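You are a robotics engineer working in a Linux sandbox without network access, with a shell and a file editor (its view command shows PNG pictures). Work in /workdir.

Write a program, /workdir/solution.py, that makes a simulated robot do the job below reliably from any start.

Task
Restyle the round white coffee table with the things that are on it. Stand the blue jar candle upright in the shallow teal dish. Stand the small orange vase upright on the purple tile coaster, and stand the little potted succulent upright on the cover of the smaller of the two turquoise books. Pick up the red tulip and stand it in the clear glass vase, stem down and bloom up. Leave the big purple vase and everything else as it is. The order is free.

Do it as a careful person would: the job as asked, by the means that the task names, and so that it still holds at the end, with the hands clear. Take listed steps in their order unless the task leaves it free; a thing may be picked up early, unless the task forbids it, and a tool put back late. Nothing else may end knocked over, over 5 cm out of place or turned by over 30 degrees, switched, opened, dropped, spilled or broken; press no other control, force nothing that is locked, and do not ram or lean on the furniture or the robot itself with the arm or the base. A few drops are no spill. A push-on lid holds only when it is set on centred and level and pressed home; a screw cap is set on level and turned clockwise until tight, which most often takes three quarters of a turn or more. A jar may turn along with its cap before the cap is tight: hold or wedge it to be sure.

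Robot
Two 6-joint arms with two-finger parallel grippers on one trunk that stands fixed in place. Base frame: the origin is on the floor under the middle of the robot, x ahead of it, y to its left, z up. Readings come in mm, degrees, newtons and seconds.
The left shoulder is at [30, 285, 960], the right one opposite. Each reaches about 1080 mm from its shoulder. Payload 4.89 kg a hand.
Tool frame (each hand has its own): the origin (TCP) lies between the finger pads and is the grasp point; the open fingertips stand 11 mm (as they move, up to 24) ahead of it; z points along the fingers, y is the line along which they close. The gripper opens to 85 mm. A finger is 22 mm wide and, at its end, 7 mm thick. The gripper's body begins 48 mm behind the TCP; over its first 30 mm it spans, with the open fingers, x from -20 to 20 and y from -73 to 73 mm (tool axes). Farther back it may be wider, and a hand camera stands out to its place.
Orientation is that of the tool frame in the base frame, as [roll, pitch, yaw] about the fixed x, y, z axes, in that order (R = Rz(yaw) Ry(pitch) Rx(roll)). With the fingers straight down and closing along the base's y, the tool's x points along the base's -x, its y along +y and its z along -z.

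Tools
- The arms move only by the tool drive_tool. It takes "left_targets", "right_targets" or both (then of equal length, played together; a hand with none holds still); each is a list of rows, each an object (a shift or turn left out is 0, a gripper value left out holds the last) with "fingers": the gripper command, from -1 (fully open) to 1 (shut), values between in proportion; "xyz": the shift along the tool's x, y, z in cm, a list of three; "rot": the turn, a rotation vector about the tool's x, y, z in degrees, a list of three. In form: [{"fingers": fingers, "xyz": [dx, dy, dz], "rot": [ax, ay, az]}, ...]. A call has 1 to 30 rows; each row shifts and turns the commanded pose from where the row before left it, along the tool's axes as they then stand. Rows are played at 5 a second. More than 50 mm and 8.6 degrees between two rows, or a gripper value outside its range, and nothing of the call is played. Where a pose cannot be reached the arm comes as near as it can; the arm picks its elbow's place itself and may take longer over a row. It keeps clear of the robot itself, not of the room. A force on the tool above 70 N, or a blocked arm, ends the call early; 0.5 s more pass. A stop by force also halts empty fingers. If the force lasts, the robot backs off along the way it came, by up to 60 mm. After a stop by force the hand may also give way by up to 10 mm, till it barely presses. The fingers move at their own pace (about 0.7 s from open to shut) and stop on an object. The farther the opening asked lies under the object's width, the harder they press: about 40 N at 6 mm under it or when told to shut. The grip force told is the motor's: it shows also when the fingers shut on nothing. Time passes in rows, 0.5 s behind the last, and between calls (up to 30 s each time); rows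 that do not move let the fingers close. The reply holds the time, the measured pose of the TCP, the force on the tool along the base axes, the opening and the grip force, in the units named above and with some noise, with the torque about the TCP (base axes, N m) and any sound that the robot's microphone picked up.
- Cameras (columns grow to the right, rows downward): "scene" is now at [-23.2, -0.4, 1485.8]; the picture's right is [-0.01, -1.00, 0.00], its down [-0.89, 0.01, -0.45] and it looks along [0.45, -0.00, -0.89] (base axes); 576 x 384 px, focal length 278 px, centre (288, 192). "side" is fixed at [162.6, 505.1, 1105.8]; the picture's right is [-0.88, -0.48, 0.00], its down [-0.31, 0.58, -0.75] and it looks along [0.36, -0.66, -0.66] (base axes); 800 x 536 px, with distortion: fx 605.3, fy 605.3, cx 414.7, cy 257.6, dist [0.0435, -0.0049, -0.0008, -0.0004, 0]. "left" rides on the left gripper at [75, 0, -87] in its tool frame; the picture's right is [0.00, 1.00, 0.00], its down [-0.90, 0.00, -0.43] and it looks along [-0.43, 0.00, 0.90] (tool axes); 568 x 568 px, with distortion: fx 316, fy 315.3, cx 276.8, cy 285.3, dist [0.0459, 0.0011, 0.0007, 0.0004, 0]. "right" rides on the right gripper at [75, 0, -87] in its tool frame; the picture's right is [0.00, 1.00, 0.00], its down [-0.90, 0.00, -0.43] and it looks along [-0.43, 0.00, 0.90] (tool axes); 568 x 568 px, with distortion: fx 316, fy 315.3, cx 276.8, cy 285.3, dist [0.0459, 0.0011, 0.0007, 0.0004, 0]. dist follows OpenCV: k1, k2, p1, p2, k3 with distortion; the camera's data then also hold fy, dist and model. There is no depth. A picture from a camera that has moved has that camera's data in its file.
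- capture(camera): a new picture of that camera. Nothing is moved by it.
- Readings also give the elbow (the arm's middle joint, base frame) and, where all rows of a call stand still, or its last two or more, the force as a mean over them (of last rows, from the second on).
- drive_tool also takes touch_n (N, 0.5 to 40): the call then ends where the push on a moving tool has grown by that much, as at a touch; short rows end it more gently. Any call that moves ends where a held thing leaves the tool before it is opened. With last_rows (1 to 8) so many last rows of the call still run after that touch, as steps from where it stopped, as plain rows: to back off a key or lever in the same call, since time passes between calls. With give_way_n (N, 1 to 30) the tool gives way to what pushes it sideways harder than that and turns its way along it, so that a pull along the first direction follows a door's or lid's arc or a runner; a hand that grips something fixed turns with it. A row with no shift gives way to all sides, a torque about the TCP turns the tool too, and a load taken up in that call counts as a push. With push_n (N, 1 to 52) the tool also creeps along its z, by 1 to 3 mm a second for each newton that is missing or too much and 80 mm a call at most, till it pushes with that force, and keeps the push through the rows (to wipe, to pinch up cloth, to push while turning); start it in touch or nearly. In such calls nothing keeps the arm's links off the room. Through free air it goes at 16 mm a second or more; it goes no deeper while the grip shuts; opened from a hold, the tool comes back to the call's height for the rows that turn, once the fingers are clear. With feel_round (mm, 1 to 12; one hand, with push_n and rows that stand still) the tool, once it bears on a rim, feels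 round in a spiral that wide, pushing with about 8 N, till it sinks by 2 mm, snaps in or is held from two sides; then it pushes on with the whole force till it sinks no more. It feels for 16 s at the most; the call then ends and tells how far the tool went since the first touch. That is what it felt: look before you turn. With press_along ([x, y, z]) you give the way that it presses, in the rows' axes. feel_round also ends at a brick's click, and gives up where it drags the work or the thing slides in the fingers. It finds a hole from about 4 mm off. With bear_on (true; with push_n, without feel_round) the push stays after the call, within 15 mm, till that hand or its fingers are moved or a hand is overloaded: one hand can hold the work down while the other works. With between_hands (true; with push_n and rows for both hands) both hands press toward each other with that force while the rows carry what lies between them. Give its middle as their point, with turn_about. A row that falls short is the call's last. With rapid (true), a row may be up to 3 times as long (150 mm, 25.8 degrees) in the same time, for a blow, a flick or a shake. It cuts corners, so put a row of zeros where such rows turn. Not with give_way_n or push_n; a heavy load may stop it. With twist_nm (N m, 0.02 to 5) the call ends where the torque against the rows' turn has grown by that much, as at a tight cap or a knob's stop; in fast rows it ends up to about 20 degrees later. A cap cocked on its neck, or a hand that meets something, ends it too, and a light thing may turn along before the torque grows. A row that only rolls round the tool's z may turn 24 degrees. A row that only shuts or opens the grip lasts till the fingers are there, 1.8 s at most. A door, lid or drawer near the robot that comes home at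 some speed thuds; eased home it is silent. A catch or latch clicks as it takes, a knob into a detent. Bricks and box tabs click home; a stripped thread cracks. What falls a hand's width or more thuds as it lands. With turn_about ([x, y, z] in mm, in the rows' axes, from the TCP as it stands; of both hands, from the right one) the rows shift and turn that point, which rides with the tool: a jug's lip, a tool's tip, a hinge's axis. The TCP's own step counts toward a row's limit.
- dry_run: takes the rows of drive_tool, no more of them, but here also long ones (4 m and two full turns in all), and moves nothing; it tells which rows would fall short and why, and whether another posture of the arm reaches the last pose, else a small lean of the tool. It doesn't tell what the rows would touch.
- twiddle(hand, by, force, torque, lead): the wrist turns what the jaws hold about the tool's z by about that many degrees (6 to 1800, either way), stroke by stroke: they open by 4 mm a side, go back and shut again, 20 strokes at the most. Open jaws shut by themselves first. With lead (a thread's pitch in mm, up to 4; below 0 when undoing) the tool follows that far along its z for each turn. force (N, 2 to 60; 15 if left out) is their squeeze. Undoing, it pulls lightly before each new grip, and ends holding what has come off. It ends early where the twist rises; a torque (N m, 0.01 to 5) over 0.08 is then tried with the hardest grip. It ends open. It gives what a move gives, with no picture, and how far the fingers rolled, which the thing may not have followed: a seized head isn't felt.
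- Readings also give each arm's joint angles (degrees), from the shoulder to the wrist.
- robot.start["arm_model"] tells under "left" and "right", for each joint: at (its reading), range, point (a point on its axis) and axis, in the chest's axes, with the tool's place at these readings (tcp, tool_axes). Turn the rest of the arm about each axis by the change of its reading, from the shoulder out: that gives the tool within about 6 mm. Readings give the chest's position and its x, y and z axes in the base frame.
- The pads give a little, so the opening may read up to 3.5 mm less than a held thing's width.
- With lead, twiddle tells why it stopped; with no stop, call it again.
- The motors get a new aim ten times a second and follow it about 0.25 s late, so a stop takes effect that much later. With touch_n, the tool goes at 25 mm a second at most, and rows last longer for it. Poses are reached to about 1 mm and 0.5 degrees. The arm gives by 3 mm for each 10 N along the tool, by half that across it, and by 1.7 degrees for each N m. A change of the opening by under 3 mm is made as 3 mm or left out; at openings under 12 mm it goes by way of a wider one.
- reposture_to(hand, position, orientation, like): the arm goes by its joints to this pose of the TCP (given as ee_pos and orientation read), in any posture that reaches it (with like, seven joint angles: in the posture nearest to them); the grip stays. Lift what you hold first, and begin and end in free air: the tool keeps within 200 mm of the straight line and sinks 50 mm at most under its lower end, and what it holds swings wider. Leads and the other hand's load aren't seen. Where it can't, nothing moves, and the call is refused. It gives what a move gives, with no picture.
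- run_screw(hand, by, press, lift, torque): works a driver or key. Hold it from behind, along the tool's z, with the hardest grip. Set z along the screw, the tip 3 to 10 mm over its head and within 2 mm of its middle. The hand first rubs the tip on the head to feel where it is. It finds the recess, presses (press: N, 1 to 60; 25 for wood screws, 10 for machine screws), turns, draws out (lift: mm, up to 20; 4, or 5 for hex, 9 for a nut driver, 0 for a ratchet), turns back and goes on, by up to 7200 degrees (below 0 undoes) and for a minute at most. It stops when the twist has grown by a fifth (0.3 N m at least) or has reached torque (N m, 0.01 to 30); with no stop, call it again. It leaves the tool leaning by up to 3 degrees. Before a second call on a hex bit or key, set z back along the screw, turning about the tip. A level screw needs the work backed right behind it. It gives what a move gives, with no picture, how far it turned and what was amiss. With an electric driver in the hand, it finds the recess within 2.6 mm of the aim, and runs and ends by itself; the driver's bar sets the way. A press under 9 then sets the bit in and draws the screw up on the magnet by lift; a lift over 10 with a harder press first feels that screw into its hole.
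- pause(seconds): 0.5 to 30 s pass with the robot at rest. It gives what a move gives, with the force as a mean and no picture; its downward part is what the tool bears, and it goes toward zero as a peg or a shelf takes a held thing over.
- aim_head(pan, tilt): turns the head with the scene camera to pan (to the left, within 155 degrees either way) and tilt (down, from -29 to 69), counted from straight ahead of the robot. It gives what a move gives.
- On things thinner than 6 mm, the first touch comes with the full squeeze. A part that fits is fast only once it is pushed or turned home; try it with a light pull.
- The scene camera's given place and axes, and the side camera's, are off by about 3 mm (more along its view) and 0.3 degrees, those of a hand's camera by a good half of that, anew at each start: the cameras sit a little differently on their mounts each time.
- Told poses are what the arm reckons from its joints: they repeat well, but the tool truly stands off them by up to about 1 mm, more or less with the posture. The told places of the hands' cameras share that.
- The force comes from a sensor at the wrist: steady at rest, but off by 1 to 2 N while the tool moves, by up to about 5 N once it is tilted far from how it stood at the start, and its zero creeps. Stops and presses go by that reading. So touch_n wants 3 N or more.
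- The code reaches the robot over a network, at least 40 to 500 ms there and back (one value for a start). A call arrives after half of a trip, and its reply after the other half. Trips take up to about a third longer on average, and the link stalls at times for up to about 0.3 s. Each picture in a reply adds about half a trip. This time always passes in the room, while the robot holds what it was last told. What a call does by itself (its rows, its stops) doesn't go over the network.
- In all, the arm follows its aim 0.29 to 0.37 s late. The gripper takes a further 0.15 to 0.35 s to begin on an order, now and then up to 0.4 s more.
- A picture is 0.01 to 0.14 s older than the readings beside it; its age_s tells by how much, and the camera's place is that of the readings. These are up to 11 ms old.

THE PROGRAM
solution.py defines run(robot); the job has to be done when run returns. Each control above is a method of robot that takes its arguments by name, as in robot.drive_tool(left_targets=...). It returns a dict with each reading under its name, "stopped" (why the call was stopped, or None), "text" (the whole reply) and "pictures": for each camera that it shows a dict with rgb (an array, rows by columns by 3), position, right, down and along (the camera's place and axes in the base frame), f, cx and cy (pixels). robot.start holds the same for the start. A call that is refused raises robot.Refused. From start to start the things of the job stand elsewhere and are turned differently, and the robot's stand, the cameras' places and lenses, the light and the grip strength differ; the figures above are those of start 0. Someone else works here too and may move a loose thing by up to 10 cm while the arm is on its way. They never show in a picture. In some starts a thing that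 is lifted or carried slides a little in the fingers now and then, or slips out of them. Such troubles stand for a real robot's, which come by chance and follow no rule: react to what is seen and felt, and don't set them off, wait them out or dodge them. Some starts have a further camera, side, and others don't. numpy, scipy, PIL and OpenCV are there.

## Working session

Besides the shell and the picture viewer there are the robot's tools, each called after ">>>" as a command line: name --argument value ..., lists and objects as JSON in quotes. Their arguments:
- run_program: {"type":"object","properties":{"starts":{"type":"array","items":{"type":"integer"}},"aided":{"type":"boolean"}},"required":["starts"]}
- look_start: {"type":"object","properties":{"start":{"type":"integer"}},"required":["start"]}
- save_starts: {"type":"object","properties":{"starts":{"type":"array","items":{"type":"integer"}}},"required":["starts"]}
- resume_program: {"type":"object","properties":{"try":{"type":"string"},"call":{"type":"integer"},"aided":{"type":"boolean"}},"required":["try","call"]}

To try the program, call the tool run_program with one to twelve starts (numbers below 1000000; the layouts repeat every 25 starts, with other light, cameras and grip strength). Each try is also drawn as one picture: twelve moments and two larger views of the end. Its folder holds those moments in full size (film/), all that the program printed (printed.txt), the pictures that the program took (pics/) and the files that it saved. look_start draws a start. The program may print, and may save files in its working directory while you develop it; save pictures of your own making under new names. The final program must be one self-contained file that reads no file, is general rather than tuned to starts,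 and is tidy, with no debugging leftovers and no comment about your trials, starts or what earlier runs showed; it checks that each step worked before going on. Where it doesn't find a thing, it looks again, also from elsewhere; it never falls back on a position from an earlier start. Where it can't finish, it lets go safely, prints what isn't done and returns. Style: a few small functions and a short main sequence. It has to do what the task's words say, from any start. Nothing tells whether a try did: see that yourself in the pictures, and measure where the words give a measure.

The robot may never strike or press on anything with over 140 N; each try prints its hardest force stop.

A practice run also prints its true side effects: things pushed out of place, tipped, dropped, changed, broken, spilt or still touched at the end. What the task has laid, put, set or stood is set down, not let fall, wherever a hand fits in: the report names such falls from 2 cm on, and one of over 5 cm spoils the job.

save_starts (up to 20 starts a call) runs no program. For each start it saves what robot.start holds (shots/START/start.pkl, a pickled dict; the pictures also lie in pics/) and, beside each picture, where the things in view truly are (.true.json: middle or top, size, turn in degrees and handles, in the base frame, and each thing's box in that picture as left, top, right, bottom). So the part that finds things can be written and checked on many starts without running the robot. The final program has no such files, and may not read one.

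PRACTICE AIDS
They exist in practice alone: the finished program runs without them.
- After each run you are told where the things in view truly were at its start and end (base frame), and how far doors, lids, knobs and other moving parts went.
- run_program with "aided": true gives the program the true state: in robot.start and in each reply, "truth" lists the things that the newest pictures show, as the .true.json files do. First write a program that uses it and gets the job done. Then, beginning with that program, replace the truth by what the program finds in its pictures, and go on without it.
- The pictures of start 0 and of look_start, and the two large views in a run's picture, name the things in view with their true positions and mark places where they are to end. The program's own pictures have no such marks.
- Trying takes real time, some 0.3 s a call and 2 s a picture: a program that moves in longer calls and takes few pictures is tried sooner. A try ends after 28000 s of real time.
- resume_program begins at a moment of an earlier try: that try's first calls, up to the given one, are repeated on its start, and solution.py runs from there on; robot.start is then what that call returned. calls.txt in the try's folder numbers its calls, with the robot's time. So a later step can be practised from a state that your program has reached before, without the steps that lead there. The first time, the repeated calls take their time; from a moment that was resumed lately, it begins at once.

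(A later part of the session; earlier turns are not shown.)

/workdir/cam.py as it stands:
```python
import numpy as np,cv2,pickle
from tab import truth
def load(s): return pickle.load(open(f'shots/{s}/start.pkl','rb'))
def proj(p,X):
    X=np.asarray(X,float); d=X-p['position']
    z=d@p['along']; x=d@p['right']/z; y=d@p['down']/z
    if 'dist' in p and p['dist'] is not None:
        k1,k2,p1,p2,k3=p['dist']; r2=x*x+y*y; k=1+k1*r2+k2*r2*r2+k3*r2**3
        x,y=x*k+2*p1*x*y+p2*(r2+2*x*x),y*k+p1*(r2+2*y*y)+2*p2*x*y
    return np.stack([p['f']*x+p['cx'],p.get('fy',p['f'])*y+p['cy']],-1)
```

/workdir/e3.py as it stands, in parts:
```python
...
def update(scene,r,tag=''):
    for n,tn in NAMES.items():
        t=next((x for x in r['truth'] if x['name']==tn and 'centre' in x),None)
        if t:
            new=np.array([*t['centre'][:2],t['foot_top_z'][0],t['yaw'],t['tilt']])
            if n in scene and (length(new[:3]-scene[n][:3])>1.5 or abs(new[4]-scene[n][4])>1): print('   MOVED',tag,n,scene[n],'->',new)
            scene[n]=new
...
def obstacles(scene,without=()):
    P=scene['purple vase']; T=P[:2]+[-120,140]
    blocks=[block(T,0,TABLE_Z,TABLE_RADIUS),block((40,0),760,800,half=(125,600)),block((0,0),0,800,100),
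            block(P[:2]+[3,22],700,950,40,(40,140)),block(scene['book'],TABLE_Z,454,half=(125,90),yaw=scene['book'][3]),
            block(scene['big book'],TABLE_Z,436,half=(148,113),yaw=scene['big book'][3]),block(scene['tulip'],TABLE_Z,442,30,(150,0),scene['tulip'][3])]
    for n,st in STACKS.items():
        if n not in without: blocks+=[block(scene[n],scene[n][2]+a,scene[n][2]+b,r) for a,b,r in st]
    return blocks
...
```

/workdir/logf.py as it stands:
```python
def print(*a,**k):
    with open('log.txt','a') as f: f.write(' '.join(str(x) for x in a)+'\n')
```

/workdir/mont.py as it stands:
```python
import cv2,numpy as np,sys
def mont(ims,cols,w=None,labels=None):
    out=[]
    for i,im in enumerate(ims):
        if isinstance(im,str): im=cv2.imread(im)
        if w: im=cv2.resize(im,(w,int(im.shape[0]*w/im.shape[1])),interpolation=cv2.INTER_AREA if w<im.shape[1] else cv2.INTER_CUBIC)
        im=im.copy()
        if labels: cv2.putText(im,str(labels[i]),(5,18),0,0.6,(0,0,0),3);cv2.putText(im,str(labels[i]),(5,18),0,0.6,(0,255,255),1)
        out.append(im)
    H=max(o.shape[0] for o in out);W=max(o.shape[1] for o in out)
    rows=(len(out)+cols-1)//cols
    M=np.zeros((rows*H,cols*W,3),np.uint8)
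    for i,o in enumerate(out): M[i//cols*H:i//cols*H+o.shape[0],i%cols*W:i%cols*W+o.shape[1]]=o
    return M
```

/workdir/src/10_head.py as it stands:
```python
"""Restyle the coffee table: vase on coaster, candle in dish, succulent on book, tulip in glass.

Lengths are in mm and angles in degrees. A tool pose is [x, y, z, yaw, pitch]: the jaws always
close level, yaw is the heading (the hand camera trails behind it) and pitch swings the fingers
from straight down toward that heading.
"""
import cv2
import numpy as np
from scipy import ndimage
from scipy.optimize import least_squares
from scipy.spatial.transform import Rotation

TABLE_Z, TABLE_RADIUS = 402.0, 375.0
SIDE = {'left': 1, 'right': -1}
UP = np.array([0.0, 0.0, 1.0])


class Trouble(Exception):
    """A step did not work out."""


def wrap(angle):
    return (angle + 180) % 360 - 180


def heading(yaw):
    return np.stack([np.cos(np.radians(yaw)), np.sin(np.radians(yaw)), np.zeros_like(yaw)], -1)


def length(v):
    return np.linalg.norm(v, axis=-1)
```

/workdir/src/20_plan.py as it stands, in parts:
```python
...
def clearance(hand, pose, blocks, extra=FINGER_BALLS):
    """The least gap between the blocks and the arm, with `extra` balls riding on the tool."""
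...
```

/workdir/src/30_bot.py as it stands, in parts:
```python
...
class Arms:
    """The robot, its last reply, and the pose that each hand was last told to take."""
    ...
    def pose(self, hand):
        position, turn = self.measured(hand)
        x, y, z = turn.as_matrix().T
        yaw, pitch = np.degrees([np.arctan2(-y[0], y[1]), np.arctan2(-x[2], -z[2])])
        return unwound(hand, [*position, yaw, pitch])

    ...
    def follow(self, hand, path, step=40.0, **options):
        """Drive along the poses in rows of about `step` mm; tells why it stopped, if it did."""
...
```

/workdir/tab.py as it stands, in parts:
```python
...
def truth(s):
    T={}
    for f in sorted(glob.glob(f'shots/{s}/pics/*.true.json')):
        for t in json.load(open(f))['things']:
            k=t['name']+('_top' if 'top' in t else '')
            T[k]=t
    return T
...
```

```bash
cd /workdir && for s in 2 3; do cut -c1-210 runs/007_start$s/log.txt | grep -v path; echo; done
```

```text
2.3 left park [480.  499.7 800.   -0.1  -0. ] F [-0.2, 0.1, -0.5] w 85.3 0.1  
4.9 right park [ 480.2 -499.5  799.8    0.     0.1] F [0.8, -0.5, -0.4] w 85.3 0.0  
orange vase choice 99.7 left [ 850.5  134.   501.  -100.    35. ] [ 616.5  318.   461.  -100.    35. ] 33.4 33.4
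ERR -4
9.7 left pre [ 855.3  184.6  575.2 -100.2   35.1] F [-1.0, 0.8, -0.8] w 85.3 0.1  
12.5 left in [ 850.9  159.7  538.3 -100.2   35.1] F [-1.0, 0.8, -0.5] w 85.3 0.0  
16.0 left in [ 846.2  133.8  500.7 -100.1   35.1] F [-1.0, 0.9, -0.7] w 85.3 0.2  
   MOVED orange vase in orange vase [850. 131. 454. -90.   0.] -> [846. 131. 454. -92.   0.]
18.4 left shut [ 846.5  134.   501.1 -100.1   35.1] F [-0.7, 0.9, -0.6] w 84.0 24.0  
20.0 left lift [ 846.1  133.8  531.  -100.2   35.1] F [-1.3, 0.7, -3.2] w 84.0 23.4  
   MOVED orange vase lift orange vase [846. 131. 454. -92.   0.] -> [846. 130. 484. -92.   0.]
   rel orange vase [ -0.1  -3.8 -47. ] [-92.   0.]
23.3 left carry [736.2 226.9 548.4 -99.5  35.2] F [-1.3, 0.7, -2.5] w 84.0 23.6  
   MOVED orange vase carry orange vase [846. 130. 484. -92.   0.] -> [736. 223. 501. -92.   0.]
   rel orange vase [ -0.2  -3.9 -47.4] [-92.   0.]
25.3 left carry [656.1 291.7 523.  -98.   35.4] F [-0.9, 0.7, -2.6] w 84.0 23.7  
   MOVED orange vase carry orange vase [736. 223. 501. -92.   0.] -> [656. 288. 475. -90.   0.]
   rel orange vase [ -0.1  -3.7 -48. ] [-90.   0.]
26.8 left carry [616.4 317.2 511.1 -99.8  35.3] F [-1.0, 0.9, -2.6] w 84.0 23.7  
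   MOVED orange vase carry orange vase [656. 288. 475. -90.   0.] -> [616. 313. 464. -92.   0.]
   rel orange vase [ -0.4  -4.2 -47.1] [-92.   0.]
32.4 left down [615.8 317.1 461.2 -99.8  35.3] F [-1.2, 0.9, 0.3] w 84.0 24.3 stopped in row 16 (left hand): the force on the tool changed by as much as was asked; the commanded pose now lies on the row's line,
   MOVED orange vase down orange vase [616. 313. 464. -92.   0.] -> [615. 314. 414. -92.   0.]
   rel orange vase [ -0.8  -3.1 -47.2] [-92.   0.]
36.6 left out [619.  339.6 493.8 -99.8  35.3] F [-0.7, 0.7, -1.2] w 85.3 0.0  
candle choice 76.8 left [ 571.    4.  457. -130.   15.] [ 565.  141.  463. -130.   15.] 33.5 16.1
ERR -4
41.7 left pre [ 581.8   23.9  542.5 -130.1   14.9] F [-0.1, 0.2, -0.3] w 85.3 0.1  
44.6 left in [ 574.6   15.4  499.4 -130.    14.6] F [-0.5, 0.7, 0.1] w 85.3 0.1  
47.9 left in [ 567.1    6.3  455.6 -130.    14.6] F [-0.3, 0.7, -0.2] w 85.3 0.1  
50.3 left shut [ 567.2    6.4  456.3 -130.1   14.6] F [-1.8, 0.8, 2.8] w 74.3 23.6  
   MOVED candle shut candle [571.   4. 402.  56.   0.] -> [567.   6. 402.  57.   0.]
52.1 left lift [ 567.1    6.3  485.6 -130.    14.7] F [-0.5, 0.6, -4.1] w 74.3 23.9  
   MOVED candle lift candle [567.   6. 402.  57.   0.] -> [567.   6. 431.  57.   0.]
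   rel candle [ -0.1  -0.3 -54.6] [57.  0.]
54.5 left carry [ 567.1   25.8  527.1 -127.6   14.7] F [-0.3, 0.6, -3.6] w 74.3 24.0  
   MOVED candle carry candle [567.   6. 431.  57.   0.] -> [567.  26. 473.  59.   0.]
   rel candle [ -0.1   0.2 -54.1] [59.  0.]
55.9 left carry [ 566.    66.3  540.2 -129.    15. ] F [-0.4, 0.1, -4.2] w 74.3 23.2  
   MOVED candle carry candle [567.  26. 473.  59.   0.] -> [566.  66. 486.  58.   0.]
   rel candle [  0.   -0.3 -54.2] [58.  0.]
57.8 left carry [ 564.6  140.3  512.  -129.9   15.1] F [-0.2, 0.9, -3.4] w 73.9 23.9  
   MOVED candle carry candle [566.  66. 486.  58.   0.] -> [565. 140. 457.  57.   1.]
   rel candle [  0.4  -0.3 -55. ] [57.  1.]
63.4 left down [ 564.2  140.8  462.3 -129.9   15. ] F [-0.1, 0.5, -3.2] w 74.3 23.5 stopped in row 15 (left hand): the force on the tool changed by as much as was asked; the commanded pose now lies on the row's
   MOVED candle down candle [565. 140. 457.  57.   1.] -> [564. 141. 408.  57.   0.]
   rel candle [ -0.2   0.2 -54.3] [57.  0.]
67.3 left out [ 571.4  148.7  501.  -129.9   15.1] F [-0.5, 0.9, -0.3] w 84.8 0.1  
succulent choice 23.5 right [ 730. -234.  454.  120.   45.] [855. 151. 506.  20.  45.] 34.2 -3.7
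73.7 left park [480.7 498.9 801.4  -0.2   0. ] F [-0.1, -0.1, 0.1] w 84.8 0.0  
ERR -4
78.3 right pre [ 765.2 -286.5  517.8  119.9   45. ] F [3.2, -0.7, -0.5] w 85.3 0.1  
81.2 right in [ 750.  -259.3  486.2  119.9   44.9] F [3.0, -0.8, -1.1] w 85.3 0.0  
82.8 right in [ 747.8 -256.   482.5  119.9   45. ] F [3.0, -0.4, -0.8] w 85.3 0.1 stopped in row 4 (right hand): the force on the tool changed by as much as was asked; the commanded pose now lies on the row's l
85.3 right shut [ 748.5 -256.1  483.2  119.8   44.9] F [2.8, -1.5, -0.5] w 63.2 23.0  
   MOVED succulent shut succulent [ 730. -233.  402.  -91.    0.] -> [ 728. -225.  401. -100.    2.]
87.0 right lift [ 733.6 -231.5  483.5  119.8   44.8] F [3.7, -0.6, -4.2] w 63.2 22.8  
   MOVED succulent lift succulent [ 728. -225.  401. -100.    2.] -> [ 713. -200.  401. -100.    3.]
   rel succulent [-20.6  31.5 -82.5] [-100.    3.]
90.5 right carry [ 726.2 -277.5  661.    74.4   44.8] F [2.1, 0.1, 0.6] w 0.0 17.0 stopped in row 9 (right hand): the held thing left the tool; the commanded pose is now the measured one ['heard: thud']
   MOVED succulent carry succulent [ 713. -200.  401. -100.    3.] -> [ 794. -225.  382.  -48.   79.]
   rel succulent [  67.8   52.5 -279. ] [-48.  79.]
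time: 90.5
left_ee_pos: [481.0, 498.9, 801.5]
left_orientation: [179.8, 0.0, 179.8]
left_wrist_force: [0.4, -0.1, -0.1]
left_wrist_torque: [0.02, 0.04, -0.01]
left_gripper_width: 84.8
left_grasp_force: 0.1
left_joint angles: [-28.7, 13.1, 0.0, 134.4, 147.6, 90.2, -28.9]
left_elbow: [148.0, 460.2, 13
   MOVED succulent lost succulent [ 794. -225.  382.  -48.   79.] -> [ 800. -228.  379.  -42.   79.]
TIPPED succulent
100.7 right park [ 479.2 -499.5  799.4   -0.1    0.1] F [1.1, -0.8, -0.4] w 84.8 0.1  

3.2 left park [481.1 499.6 800.    0.   -0. ] F [-0.2, -0.1, 0.3] w 85.2 0.1  
6.2 right park [ 480.6 -499.7  799.9    0.    -0. ] F [0.1, 0.0, -0.7] w 85.2 0.0  
orange vase choice 99.7 left [ 801.5  138.6  501.  -120.    35. ] [ 557.5  311.6  461.  -120.    35. ] 33.4 33.4
ERR 5
11.3 left pre [ 832.4  180.4  574.  -119.9   34.8] F [-0.1, -0.3, 0.6] w 85.2 0.0  
14.0 left in [ 819.5  158.3  537.8 -119.8   34.8] F [0.2, -0.2, 0.6] w 85.2 0.0  
16.6 left in [ 812.5  146.   516.6 -119.8   34.8] F [0.1, -0.5, 0.5] w 85.2 0.1 stopped in row 9 (left hand): the force on the tool changed by as much as was asked; the commanded pose now lies on the row's line
   MOVED orange vase in orange vase [800. 136. 454. -90.   0.] -> [802. 133. 454. -88.   0.]
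18.7 left shut [ 813.1  146.6  517.8 -119.7   34.8] F [-0.9, -0.5, 3.6] w 77.5 33.8  
   MOVED orange vase shut orange vase [802. 133. 454. -88.   0.] -> [804. 131. 454. -89.   0.]
20.9 left lift [ 805.7  136.2  532.1 -120.    35.2] F [0.6, -0.8, 0.3] w 71.5 34.3  
   MOVED orange vase lift orange vase [804. 131. 454. -89.   0.] -> [795. 117. 448. -91.  11.]
   rel orange vase [-10.7 -19.2 -84.1] [-91.  11.]
23.4 left carry [ 757.9  174.5  557.7 -120.3   35.2] F [0.1, -0.6, 2.2] w 4.5 3.7 stopped in row 3 (left hand): the held thing left the tool; the commanded pose is now the measured one 
   MOVED orange vase carry orange vase [795. 117. 448. -91.  11.] -> [735. 138. 433. -91.  56.]
   rel orange vase [ -22.9  -36.5 -124.7] [-91.  56.]
time: 23.4
left_ee_pos: [757.9, 174.5, 557.7]
left_orientation: [179.5, 35.2, 59.4]
left_wrist_force: [0.1, -0.6, 2.2]
left_wrist_torque: [0.2, -0.08, -0.02]
left_gripper_width: 4.5
left_grasp_force: 3.7
left_joint angles: [-0.7, 73.7, 0.0, 64.1, 118.2, 60.2, -126.4]
left_elbow: [468.0, 418.4, 1079.
   MOVED orange vase lost orange vase [735. 138. 433. -91.  56.] -> [604.  78. 383. -32.  84.]
   MOVED orange vase lost orange vase [604.  78. 383. -32.  84.] -> [606.  78. 383. -33.  86.]
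TIPPED orange vase
candle choice 76.8 left [ 522.    1.  457. -100.   15.] [ 514.  146.  463. -100.   15.] 30.4 16.1
ERR 5
34.1 left pre [530.1  20.7 539.2 -99.9  15. ] F [-0.6, 0.0, 0.5] w 85.2 0.1  
   MOVED candle 90 orange vase [606.  78. 383. -33.  86.] -> [608.  77. 383. -33.  87.]
36.9 left in [ 528.     9.9  496.1 -100.    15.1] F [-0.3, -0.3, 1.0] w 85.2 0.1  
40.4 left in [ 526.5   -1.3  451.8 -100.    15.1] F [-0.3, 0.1, 1.0] w 85.2 0.0 stopped in row 11 (left hand): the force on the tool changed by as much as was asked; the commanded pose now lies on the row's lin
42.5 left shut [ 526.6   -1.1  454.  -100.    15.1] F [-1.9, 1.0, 5.9] w 76.0 33.6  
   MOVED candle shut candle [ 522.    1.  402. -114.    0.] -> [ 527.    0.  402. -112.    0.]
44.8 left lift [ 527.     0.3  487.3 -100.    14.9] F [-0.4, -0.1, -3.5] w 73.5 34.3  
   MOVED candle lift candle [ 527.    0.  402. -112.    0.] -> [ 527.    1.  433. -112.    0.]
   rel candle [  0.    0.7 -54.3] [-112.    0.]
47.1 left carry [ 506.5   37.1  530.5 -100.5   15. ] F [-0.1, -0.5, -3.3] w 73.5 33.9  
   MOVED candle carry candle [ 527.    1.  433. -112.    0.] -> [ 506.   38.  476. -113.    0.]
   rel candle [ -0.5   0.9 -54.5] [-113.    0.]
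48.5 left carry [ 501.7   65.4  543.1 -100.    14.9] F [-0.3, -0.8, -3.8] w 73.5 34.5  
   MOVED candle carry candle [ 506.   38.  476. -113.    0.] -> [ 502.   66.  489. -112.    0.]
   rel candle [  0.3   0.6 -54.1] [-112.    0.]
50.3 left carry [513.7 146.2 513.6 -99.8  14.7] F [-0.5, -0.5, -2.7] w 73.5 33.7  
   MOVED candle carry candle [ 502.   66.  489. -112.    0.] -> [ 514.  147.  459. -112.    0.]
   rel candle [  0.3   0.8 -54.6] [-112.    0.]
56.1 left down [513.3 146.3 462.5 -99.8  14.8] F [-0.2, -0.5, -2.6] w 73.5 33.9 stopped in row 17 (left hand): the force on the tool changed by as much as was asked; the commanded pose now lies on the row's lin
   MOVED candle down candle [ 514.  147.  459. -112.    0.] -> [ 513.  147.  408. -112.    0.]
   rel candle [ -0.3   0.7 -54.5] [-112.    0.]
59.7 left out [515.5 156.3 500.6 -99.8  14.8] F [-0.2, -0.4, 0.2] w 85.2 0.0  
succulent choice 84.5 right [ 680. -229.  454.   80.   45.] [805. 156. 506.  10.  45.] 38.0 19.1
65.0 left park [480.9 499.7 800.4  -0.   -0.2] F [0.0, -0.3, -0.2] w 85.2 0.0  
ERR 5
69.4 right pre [ 663.7 -291.   517.3   79.8   44.9] F [-1.4, 1.8, 3.1] w 85.2 0.0  
72.1 right in [ 669.3 -259.2  485.7   79.9   44.9] F [-1.5, 1.8, 3.3] w 85.2 0.0  
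75.1 right in [ 673.  -236.4  462.4   79.8   44.9] F [-1.4, 2.5, 2.5] w 85.2 0.1 stopped in row 11 (right hand): the force on the tool changed by as much as was asked; the commanded pose now lies on the row's l
   MOVED succulent in succulent [ 680. -229.  402.  -90.    0.] -> [ 676. -226.  402.  -87.    0.]
77.2 right shut [ 673.2 -236.9  463.1   79.9   44.9] F [-1.7, 2.1, 2.9] w 82.5 34.9  
78.8 right lift [ 675.3 -228.2  484.5   80.3   45.1] F [-1.6, 2.2, -0.4] w 82.5 34.6  
   MOVED succulent lift succulent [ 675. -226.  402.  -87.    0.] -> [ 678. -217.  423.  -86.    0.]
   rel succulent [  2.7  11.2 -61.5] [-86.   0.]
82.9 right carry [ 642.7 -186.2  720.9   37.2   45. ] F [-1.9, 1.6, 0.5] w 82.5 34.6  
   MOVED succulent carry succulent [ 678. -217.  423.  -86.    0.] -> [ 652. -179.  660. -129.    0.]
   rel succulent [  9.3   7.2 -60.9] [-129.    0.]
85.9 right carry [648.9  29.3 640.3   5.1  45. ] F [-2.7, 1.2, 0.3] w 82.5 34.7  
   MOVED succulent carry succulent [ 652. -179.  660. -129.    0.] -> [ 661.   30.  579. -161.    0.]
   rel succulent [ 12.1   0.7 -61.3] [-161.    0.]
88.7 right carry [802.7 155.5 556.9  10.2  44.9] F [-2.5, 1.0, 0.4] w 82.5 34.4  
   MOVED succulent carry succulent [ 661.   30.  579. -161.    0.] -> [ 814.  157.  496. -156.    0.]
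   rel succulent [ 11.3   1.5 -60.9] [-156.    0.]
93.4 right down [802.7 156.2 514.9  10.2  44.9] F [-3.1, 1.8, 1.9] w 82.5 34.6 stopped in row 12 (right hand): the force on the tool changed by as much as was asked; the commanded pose now lies on the row's lin
   MOVED succulent down succulent [ 815.  157.  496. -156.    0.] -> [ 814.  158.  454. -156.    0.]
   rel succulent [ 11.3   1.8 -60.9] [-156.    0.]
97.2 right out [774.3 151.3 543.3  10.3  45.1] F [-2.3, 1.2, 3.6] w 85.2 0.1  
104.0 right park [ 479.2 -500.3  799.5    0.1    0.3] F [0.1, 0.8, 0.1] w 85.2 0.1  
```

```bash
cd /workdir
cat > e5.py <<'E'
import pickle
def run(robot):
    arms=Arms(robot); out={'start':robot.start['pictures'],'truth':list(robot.start['truth'])}
    for h in SIDE: print(arms.follow(h,[np.array([450,400*SIDE[h],900,-55*SIDE[h],35.])]),arms.pose(h))
    for c in ('scene','left','right'):
        r=robot.capture(camera=c); out[c]=r['pictures'][c]; out['truth']+=r['truth']
    out['reply']={k:v for k,v in arms.reply.items() if k not in('pictures','truth')}
    pickle.dump(out,open('survey.pkl','wb'))
E
cat src/10_head.py src/20_plan.py src/30_bot.py logf.py e5.py > solution.py
cat > t2.py <<'E'
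exec(''.join(open(f'src/{n}.py').read() for n in ('10_head','20_plan')))
from cam import load,truth
exec(open('e3.py').read())
np.set_printoptions(suppress=True,precision=0,linewidth=200)
for s in range(25):
    st=load(s); sc={}; update(sc,{'truth':list(truth(s).values())}); o=[]
    for h in SIDE:
        a=np.r_[st[h+'_ee_pos'],0,0]; b=np.array([450,400*SIDE[h],900,-55*SIDE[h],35.]); line=a+(b-a)*np.linspace(0,1,30)[:,None]
        c=clearance(h,line,obstacles(sc)); o+=[a[:3],round(c[0]),round(c.min())]
    print(s,sc['purple vase'][:2],*o)
print(load(0)['pictures']['left'].keys(),{k:v for k,v in load(0)['pictures']['left'].items() if k!='rgb'})
E
python3 t2.py
```

```text
0 [ 750. -215.] [602. 161. 751.] 130 104 [ 495. -262.  774.] 132 104
1 [ 912. -176.] [701. 206. 756.] 140 104 [ 628. -302.  728.] 92 92
2 [850. -90.] [539. 273. 706.] 140 104 [ 563. -194.  691.] 56 56
3 [800. -85.] [678. 259. 741.] 90 90 [ 671. -303.  774.] 39 39
4 [ 883. -126.] [645. 274. 760.] 140 104 [ 640. -314.  696.] 60 60
5 [ 850. -111.] [698. 383. 725.] 140 104 [ 629. -288.  773.] 107 104
6 [ 750. -125.] [667. 286. 753.] 136 104 [ 565. -322.  775.] 81 81
7 [ 859. -126.] [697. 324. 708.] 140 104 [ 697. -372.  722.] 82 82
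8 [ 850. -177.] [666. 256. 692.] 140 104 [ 558. -335.  730.] 94 94
9 [ 906. -126.] [636. 210. 715.] 140 104 [ 576. -284.  669.] 53 53
10 [ 800. -130.] [566. 199. 693.] 140 104 [ 597. -352.  681.] 45 45
11 [853. -76.] [666. 398. 742.] 140 104 [ 627. -161.  753.] 100 100
12 [ 800. -125.] [652. 213. 716.] 101 101 [ 637. -270.  679.] 33 33
13 [800. -88.] [636. 269. 700.] 126 104 [ 625. -174.  716.] 42 42
14 [ 850. -109.] [580. 288. 681.] 140 104 [ 630. -248.  746.] 93 93
15 [ 800. -112.] [646. 206. 756.] 91 91 [ 664. -232.  702.] 3 3
16 [ 932. -126.] [641. 253. 719.] 140 104 [ 633. -292.  736.] 100 100
17 [ 850. -204.] [769. 188. 764.] 117 104 [ 626. -448.  762.] 132 104
18 [ 850. -126.] [704. 281. 740.] 140 104 [ 569. -267.  666.] 30 30
19 [ 800. -126.] [680. 299. 672.] 140 104 [ 528. -185.  739.] 103 103
20 [ 850. -253.] [694. 104. 705.] 121 104 [ 626. -390.  771.] 102 102
21 [ 850. -123.] [659. 226. 734.] 140 104 [ 693. -340.  672.] 60 60
22 [ 850. -215.] [617. 218. 711.] 140 104 [ 673. -438.  688.] 75 75
23 [ 850. -189.] [651. 222. 715.] 140 104 [ 646. -330.  702.] 66 66
24 [850. -95.] [668. 282. 772.] 140 104 [ 683. -290.  715.] 56 56
dict_keys(['position', 'right', 'down', 'along', 'f', 'cx', 'cy', 'fy', 'dist', 'model', 'age_s', 'rgb']) {'position': array([526., 161., 838.]), 'right': array([0., 1., 0.]), 'down': array([ 1., -0.,  0.]), 'along': array([ 0.,  0., -1.]), 'f': 316.0, 'cx': 276.8, 'cy': 285.3, 'fy': 315.3, 'dist': array([0., 0., 0., 0., 0.]), 'model': 'radial', 'age_s': 0.078}
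```

>>> run_program --starts '[25,26,27,28,29,30,31,32,33,34,35,36]' --aided true

```text
start 25: the program ran to its end; ended at 6 s after 5 calls; force stops 0; side effects: none; picture: runs/008_start25/film.png
truly, at the start (base frame, mm): jar candle middle [582.0, -183.0, 444.0], turned 110.0 degrees; teal dish middle [465.0, 16.0, 418.0], turned -90.0 degrees; small orange vase middle [750.0, 6.0, 502.0], turned -90.0 degrees; tile coaster middle [500.0, 161.0, 408.0], turned -90.0 degrees; succulent middle [630.0, -359.0, 454.0], turned -90.0 degrees; Sea Glass book middle [755.0, 26.0, 445.0], turned -94.0 degrees; red tulip middle [356.0, -99.0, 421.0], turned -90.0 degrees; glass vase middle [500.0, -319.0, 512.0], turned -90.0 degrees; purple vase middle [750.0, -215.0, 540.0], turned -90.0 degrees; flowering branch middle [753.0, -193.0, 676.0], turned -90.0 degrees; Coastal Houses book middle [720.0, 46.0, 419.0], turned -88.0 degrees
truly, at the end (base frame, mm): jar candle middle [582.0, -183.0, 444.0], turned 110.0 degrees; teal dish middle [465.0, 16.0, 418.0], turned -90.0 degrees; small orange vase middle [750.0, 6.0, 502.0], turned -90.0 degrees; tile coaster middle [500.0, 161.0, 408.0], turned -90.0 degrees; succulent middle [630.0, -359.0, 454.0], turned -90.0 degrees; Sea Glass book middle [755.0, 26.0, 445.0], turned -94.0 degrees; red tulip middle [356.0, -99.0, 421.0], turned -90.0 degrees; glass vase top [500.0, -319.0, 414.0], turned -90.0 degrees; flowering branch middle [753.0, -193.0, 676.0], turned -90.0 degrees; glass vase middle [500.0, -319.0, 512.0], turned -90.0 degrees

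start 26: the program ran to its end; ended at 6 s after 5 calls; force stops 0; side effects: none; picture: runs/008_start26/film.png
truly, at the start (base frame, mm): jar candle middle [672.0, -104.0, 444.0], turned -51.0 degrees; teal dish middle [627.0, 55.0, 418.0], turned -90.0 degrees; small orange vase middle [912.0, 45.0, 502.0], turned -90.0 degrees; tile coaster middle [662.0, 200.0, 408.0], turned -90.0 degrees; succulent middle [792.0, -320.0, 454.0], turned -90.0 degrees; Sea Glass book middle [917.0, 65.0, 445.0], turned -94.0 degrees; red tulip middle [518.0, -60.0, 421.0], turned -90.0 degrees; glass vase middle [662.0, -280.0, 512.0], turned -90.0 degrees; flowering branch middle [915.0, -154.0, 676.0], turned -90.0 degrees; purple vase middle [912.0, -176.0, 540.0], turned -90.0 degrees
truly, at the end (base frame, mm): jar candle middle [672.0, -104.0, 444.0], turned -51.0 degrees; teal dish middle [627.0, 55.0, 418.0], turned -90.0 degrees; small orange vase middle [912.0, 45.0, 502.0], turned -90.0 degrees; tile coaster middle [662.0, 200.0, 408.0], turned -90.0 degrees; succulent middle [792.0, -320.0, 454.0], turned -90.0 degrees; Sea Glass book middle [917.0, 65.0, 445.0], turned -94.0 degrees; red tulip middle [518.0, -60.0, 421.0], turned -90.0 degrees

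start 27: the program ran to its end; ended at 6 s after 5 calls; force stops 0; side effects: none; picture: runs/008_start27/film.png
truly, at the start (base frame, mm): jar candle middle [571.0, 4.0, 444.0], turned 56.0 degrees; teal dish middle [565.0, 141.0, 418.0], turned -90.0 degrees; small orange vase middle [850.0, 131.0, 502.0], turned -90.0 degrees; tile coaster middle [616.0, 315.0, 408.0], turned -106.0 degrees; succulent middle [730.0, -234.0, 454.0], turned -90.0 degrees; Sea Glass book middle [855.0, 151.0, 445.0], turned -94.0 degrees; red tulip middle [456.0, 26.0, 421.0], turned -90.0 degrees; glass vase top [612.0, -204.0, 414.0], turned -2.0 degrees; glass vase middle [612.0, -204.0, 512.0], turned -2.0 degrees; purple vase middle [850.0, -90.0, 540.0], turned -90.0 degrees; flowering branch middle [853.0, -68.0, 676.0], turned -90.0 degrees; Coastal Houses book middle [820.0, 171.0, 419.0], turned -88.0 degrees
truly, at the end (base frame, mm): jar candle middle [571.0, 4.0, 444.0], turned 56.0 degrees; teal dish middle [565.0, 141.0, 418.0], turned -90.0 degrees; small orange vase middle [850.0, 131.0, 502.0], turned -90.0 degrees; tile coaster middle [616.0, 315.0, 408.0], turned -106.0 degrees; succulent middle [730.0, -234.0, 454.0], turned -90.0 degrees; Sea Glass book middle [855.0, 151.0, 445.0], turned -94.0 degrees; red tulip middle [456.0, 26.0, 421.0], turned -90.0 degrees

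start 28: the program ran to its end; ended at 7 s after 5 calls; force stops 0; side effects: none; picture: runs/008_start28/film.png
truly, at the start (base frame, mm): jar candle middle [522.0, 1.0, 444.0], turned -114.0 degrees; teal dish middle [515.0, 146.0, 418.0], turned -90.0 degrees; small orange vase middle [800.0, 136.0, 502.0], turned -90.0 degrees; tile coaster middle [556.0, 309.0, 408.0], turned -15.0 degrees; succulent middle [680.0, -229.0, 454.0], turned -90.0 degrees; Sea Glass book middle [805.0, 156.0, 445.0], turned -94.0 degrees; red tulip middle [406.0, 31.0, 421.0], turned -90.0 degrees; purple vase middle [800.0, -85.0, 540.0], turned -90.0 degrees; glass vase middle [549.0, -168.0, 512.0], turned 89.0 degrees; flowering branch middle [803.0, -63.0, 676.0], turned -90.0 degrees; Coastal Houses book middle [770.0, 176.0, 419.0], turned -88.0 degrees
truly, at the end (base frame, mm): jar candle middle [522.0, 1.0, 444.0], turned -114.0 degrees; teal dish middle [515.0, 146.0, 418.0], turned -90.0 degrees; small orange vase middle [800.0, 136.0, 502.0], turned -90.0 degrees; tile coaster middle [556.0, 309.0, 408.0], turned -15.0 degrees; succulent middle [680.0, -229.0, 454.0], turned -90.0 degrees; Sea Glass book middle [805.0, 156.0, 445.0], turned -94.0 degrees; red tulip middle [406.0, 31.0, 421.0], turned -90.0 degrees

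start 29: the program ran to its end; ended at 6 s after 5 calls; force stops 0; side effects: none; picture: runs/008_start29/film.png
truly, at the start (base frame, mm): jar candle middle [642.0, -93.0, 444.0], turned 83.0 degrees; teal dish middle [633.0, 122.0, 418.0], turned -174.0 degrees; small orange vase middle [883.0, 95.0, 502.0], turned -90.0 degrees; tile coaster middle [638.0, 275.0, 408.0], turned 99.0 degrees; succulent middle [763.0, -270.0, 454.0], turned -90.0 degrees; Sea Glass book middle [888.0, 115.0, 445.0], turned -94.0 degrees; red tulip middle [489.0, -10.0, 421.0], turned -90.0 degrees; glass vase middle [633.0, -230.0, 512.0], turned -90.0 degrees; Coastal Houses book middle [853.0, 135.0, 419.0], turned -88.0 degrees; purple vase middle [883.0, -126.0, 540.0], turned -90.0 degrees; flowering branch middle [886.0, -104.0, 676.0], turned -90.0 degrees
truly, at the end (base frame, mm): jar candle middle [642.0, -93.0, 444.0], turned 83.0 degrees; teal dish middle [633.0, 122.0, 418.0], turned -174.0 degrees; small orange vase middle [883.0, 95.0, 502.0], turned -90.0 degrees; tile coaster middle [638.0, 275.0, 408.0], turned 99.0 degrees; succulent middle [763.0, -270.0, 454.0], turned -90.0 degrees; Sea Glass book middle [888.0, 115.0, 445.0], turned -94.0 degrees; red tulip middle [489.0, -10.0, 421.0], turned -90.0 degrees

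start 30: the program ran to its end; ended at 6 s after 5 calls; force stops 0; side effects: none; picture: runs/008_start30/film.png
truly, at the start (base frame, mm): jar candle middle [615.0, -70.0, 444.0], turned 142.0 degrees; teal dish middle [565.0, 120.0, 418.0], turned -90.0 degrees; small orange vase middle [850.0, 110.0, 502.0], turned -90.0 degrees; tile coaster middle [573.0, 291.0, 408.0], turned 86.0 degrees; succulent middle [730.0, -255.0, 454.0], turned -90.0 degrees; Sea Glass book middle [855.0, 130.0, 445.0], turned -94.0 degrees; red tulip middle [456.0, 5.0, 421.0], turned -90.0 degrees; glass vase middle [600.0, -215.0, 512.0], turned -90.0 degrees; purple vase middle [850.0, -111.0, 540.0], turned -90.0 degrees; flowering branch middle [853.0, -89.0, 676.0], turned -90.0 degrees; Coastal Houses book middle [820.0, 150.0, 419.0], turned -88.0 degrees
truly, at the end (base frame, mm): jar candle middle [615.0, -70.0, 444.0], turned 142.0 degrees; teal dish middle [565.0, 120.0, 418.0], turned -90.0 degrees; small orange vase middle [850.0, 110.0, 502.0], turned -90.0 degrees; tile coaster middle [573.0, 291.0, 408.0], turned 86.0 degrees; succulent middle [730.0, -255.0, 454.0], turned -90.0 degrees; Sea Glass book middle [855.0, 130.0, 445.0], turned -94.0 degrees; red tulip middle [456.0, 5.0, 421.0], turned -90.0 degrees

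start 31: the program ran to its end; ended at 6 s after 5 calls; force stops 0; side effects: none; picture: runs/008_start31/film.png
truly, at the start (base frame, mm): jar candle middle [445.0, -90.0, 444.0], turned -89.0 degrees; teal dish middle [465.0, 106.0, 418.0], turned -90.0 degrees; small orange vase middle [750.0, 96.0, 502.0], turned -90.0 degrees; tile coaster middle [524.0, 254.0, 408.0], turned -78.0 degrees; succulent middle [630.0, -269.0, 454.0], turned -90.0 degrees; Sea Glass book middle [755.0, 116.0, 445.0], turned -94.0 degrees; red tulip middle [356.0, -9.0, 421.0], turned -90.0 degrees; glass vase top [500.0, -229.0, 414.0], turned -90.0 degrees; glass vase middle [500.0, -229.0, 512.0], turned -90.0 degrees; flowering branch middle [753.0, -103.0, 676.0], turned -90.0 degrees; Coastal Houses book middle [720.0, 136.0, 419.0], turned -88.0 degrees; purple vase middle [750.0, -125.0, 540.0], turned -90.0 degrees
truly, at the end (base frame, mm): jar candle middle [445.0, -90.0, 444.0], turned -89.0 degrees; teal dish middle [465.0, 106.0, 418.0], turned -90.0 degrees; small orange vase middle [750.0, 96.0, 502.0], turned -90.0 degrees; tile coaster middle [524.0, 254.0, 408.0], turned -78.0 degrees; succulent middle [630.0, -269.0, 454.0], turned -90.0 degrees; Sea Glass book middle [755.0, 116.0, 445.0], turned -94.0 degrees; red tulip middle [356.0, -9.0, 421.0], turned -90.0 degrees

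start 32: the program ran to its end; ended at 6 s after 5 calls; force stops 0; side effects: none; picture: runs/008_start32/film.png
truly, at the start (base frame, mm): jar candle middle [582.0, -50.0, 444.0], turned 77.0 degrees; teal dish middle [613.0, 99.0, 418.0], turned 178.0 degrees; small orange vase middle [859.0, 95.0, 502.0], turned -90.0 degrees; tile coaster middle [628.0, 277.0, 408.0], turned 77.0 degrees; succulent middle [739.0, -270.0, 454.0], turned -90.0 degrees; Sea Glass book middle [864.0, 115.0, 445.0], turned -94.0 degrees; red tulip middle [465.0, -10.0, 421.0], turned -90.0 degrees; glass vase middle [616.0, -185.0, 512.0], turned -165.0 degrees; Coastal Houses book middle [829.0, 135.0, 419.0], turned -88.0 degrees; flowering branch middle [862.0, -104.0, 676.0], turned -90.0 degrees; purple vase middle [859.0, -126.0, 540.0], turned -90.0 degrees
truly, at the end (base frame, mm): jar candle middle [582.0, -50.0, 444.0], turned 77.0 degrees; teal dish middle [613.0, 99.0, 418.0], turned 178.0 degrees; small orange vase middle [859.0, 95.0, 502.0], turned -90.0 degrees; tile coaster middle [628.0, 277.0, 408.0], turned 77.0 degrees; succulent middle [739.0, -270.0, 454.0], turned -90.0 degrees; Sea Glass book middle [864.0, 115.0, 445.0], turned -94.0 degrees; red tulip middle [465.0, -10.0, 421.0], turned -90.0 degrees

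start 33: the program ran to its end; ended at 7 s after 5 calls; force stops 0; side effects: none; picture: runs/008_start33/film.png
truly, at the start (base frame, mm): jar candle middle [663.0, -143.0, 444.0], turned -51.0 degrees; teal dish middle [606.0, 30.0, 418.0], turned 0.0 degrees; small orange vase middle [850.0, 44.0, 502.0], turned -90.0 degrees; tile coaster middle [604.0, 212.0, 408.0], turned 59.0 degrees; succulent middle [730.0, -321.0, 454.0], turned -90.0 degrees; Sea Glass book middle [855.0, 64.0, 445.0], turned -94.0 degrees; red tulip middle [414.0, -28.0, 421.0], turned 90.0 degrees; glass vase top [600.0, -281.0, 414.0], turned -90.0 degrees; glass vase middle [600.0, -281.0, 512.0], turned -90.0 degrees; purple vase middle [850.0, -177.0, 540.0], turned -90.0 degrees; flowering branch middle [853.0, -155.0, 676.0], turned -90.0 degrees; Coastal Houses book middle [820.0, 84.0, 419.0], turned -88.0 degrees
truly, at the end (base frame, mm): jar candle middle [663.0, -143.0, 444.0], turned -51.0 degrees; teal dish middle [606.0, 30.0, 418.0], turned 0.0 degrees; small orange vase middle [850.0, 44.0, 502.0], turned -90.0 degrees; tile coaster middle [604.0, 212.0, 408.0], turned 59.0 degrees; succulent middle [730.0, -321.0, 454.0], turned -90.0 degrees; Sea Glass book middle [855.0, 64.0, 445.0], turned -94.0 degrees; red tulip middle [414.0, -28.0, 421.0], turned 90.0 degrees

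start 34: the program ran to its end; ended at 6 s after 5 calls; force stops 0; side effects: none; picture: runs/008_start34/film.png
truly, at the start (base frame, mm): jar candle middle [749.0, -101.0, 444.0], turned -29.0 degrees; teal dish middle [654.0, 137.0, 418.0], turned 80.0 degrees; small orange vase middle [906.0, 95.0, 502.0], turned -90.0 degrees; tile coaster middle [687.0, 293.0, 408.0], turned 4.0 degrees; succulent middle [786.0, -270.0, 454.0], turned -90.0 degrees; Sea Glass book middle [911.0, 115.0, 445.0], turned -94.0 degrees; red tulip middle [512.0, -10.0, 421.0], turned -90.0 degrees; glass vase top [676.0, -253.0, 414.0], turned 91.0 degrees; glass vase middle [676.0, -253.0, 512.0], turned 91.0 degrees; flowering branch middle [909.0, -104.0, 676.0], turned -90.0 degrees; Coastal Houses book middle [876.0, 135.0, 419.0], turned -88.0 degrees; purple vase middle [906.0, -126.0, 540.0], turned -90.0 degrees
truly, at the end (base frame, mm): jar candle middle [749.0, -101.0, 444.0], turned -29.0 degrees; teal dish middle [654.0, 137.0, 418.0], turned 80.0 degrees; small orange vase middle [906.0, 95.0, 502.0], turned -90.0 degrees; tile coaster middle [687.0, 293.0, 408.0], turned 4.0 degrees; succulent middle [786.0, -270.0, 454.0], turned -90.0 degrees; Sea Glass book middle [911.0, 115.0, 445.0], turned -94.0 degrees; red tulip middle [512.0, -10.0, 421.0], turned -90.0 degrees

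start 35: the program ran to its end; ended at 6 s after 5 calls; force stops 0; side effects: none; picture: runs/008_start35/film.png
truly, at the start (base frame, mm): jar candle middle [653.0, -113.0, 444.0], turned -21.0 degrees; teal dish middle [515.0, 101.0, 418.0], turned -90.0 degrees; small orange vase middle [800.0, 91.0, 502.0], turned -90.0 degrees; tile coaster middle [568.0, 291.0, 408.0], turned -95.0 degrees; succulent middle [680.0, -274.0, 454.0], turned -90.0 degrees; Sea Glass book middle [805.0, 111.0, 445.0], turned -94.0 degrees; red tulip middle [406.0, -14.0, 421.0], turned -90.0 degrees; glass vase top [556.0, -258.0, 414.0], turned 3.0 degrees; glass vase middle [556.0, -258.0, 512.0], turned 3.0 degrees; Coastal Houses book middle [770.0, 131.0, 419.0], turned -88.0 degrees; purple vase middle [800.0, -130.0, 540.0], turned -90.0 degrees; flowering branch middle [803.0, -108.0, 676.0], turned -90.0 degrees
truly, at the end (base frame, mm): jar candle middle [653.0, -113.0, 444.0], turned -21.0 degrees; teal dish middle [515.0, 101.0, 418.0], turned -90.0 degrees; small orange vase middle [800.0, 91.0, 502.0], turned -90.0 degrees; tile coaster middle [568.0, 291.0, 408.0], turned -95.0 degrees; succulent middle [680.0, -274.0, 454.0], turned -90.0 degrees; Sea Glass book middle [805.0, 111.0, 445.0], turned -94.0 degrees; red tulip middle [406.0, -14.0, 421.0], turned -90.0 degrees; glass vase middle [556.0, -258.0, 512.0], turned 3.0 degrees

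start 36: the program ran to its end; ended at 7 s after 5 calls; force stops 0; side effects: none; picture: runs/008_start36/film.png
truly, at the start (base frame, mm): jar candle middle [686.0, -31.0, 444.0], turned 68.0 degrees; teal dish middle [568.0, 155.0, 418.0], turned -90.0 degrees; small orange vase middle [853.0, 145.0, 502.0], turned -90.0 degrees; tile coaster middle [581.0, 326.0, 408.0], turned -177.0 degrees; succulent middle [733.0, -220.0, 454.0], turned -90.0 degrees; Sea Glass book middle [858.0, 165.0, 445.0], turned -94.0 degrees; red tulip middle [459.0, 40.0, 421.0], turned -90.0 degrees; glass vase middle [603.0, -180.0, 512.0], turned -90.0 degrees; flowering branch middle [856.0, -54.0, 676.0], turned -90.0 degrees; Coastal Houses book middle [823.0, 185.0, 419.0], turned -88.0 degrees; purple vase middle [853.0, -76.0, 540.0], turned -90.0 degrees
truly, at the end (base frame, mm): jar candle middle [686.0, -31.0, 444.0], turned 68.0 degrees; teal dish middle [568.0, 155.0, 418.0], turned -90.0 degrees; small orange vase middle [853.0, 145.0, 502.0], turned -90.0 degrees; tile coaster middle [581.0, 326.0, 408.0], turned -177.0 degrees; succulent middle [733.0, -220.0, 454.0], turned -90.0 degrees; Sea Glass book middle [858.0, 165.0, 445.0], turned -94.0 degrees; red tulip middle [459.0, 40.0, 421.0], turned -90.0 degrees
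```

```bash
cd /workdir; python3 - <<'E'
import pickle,cv2
from mont import mont
O=[]
for s in (25,28,33):
    d=pickle.load(open(f'runs/008_start{s}/survey.pkl','rb'))
    O+=[d[c]['rgb'][...,::-1] for c in ('scene','left','right')]
cv2.imwrite('v/a.png',mont(O,3,600))
E
```

```text
(no output)
```

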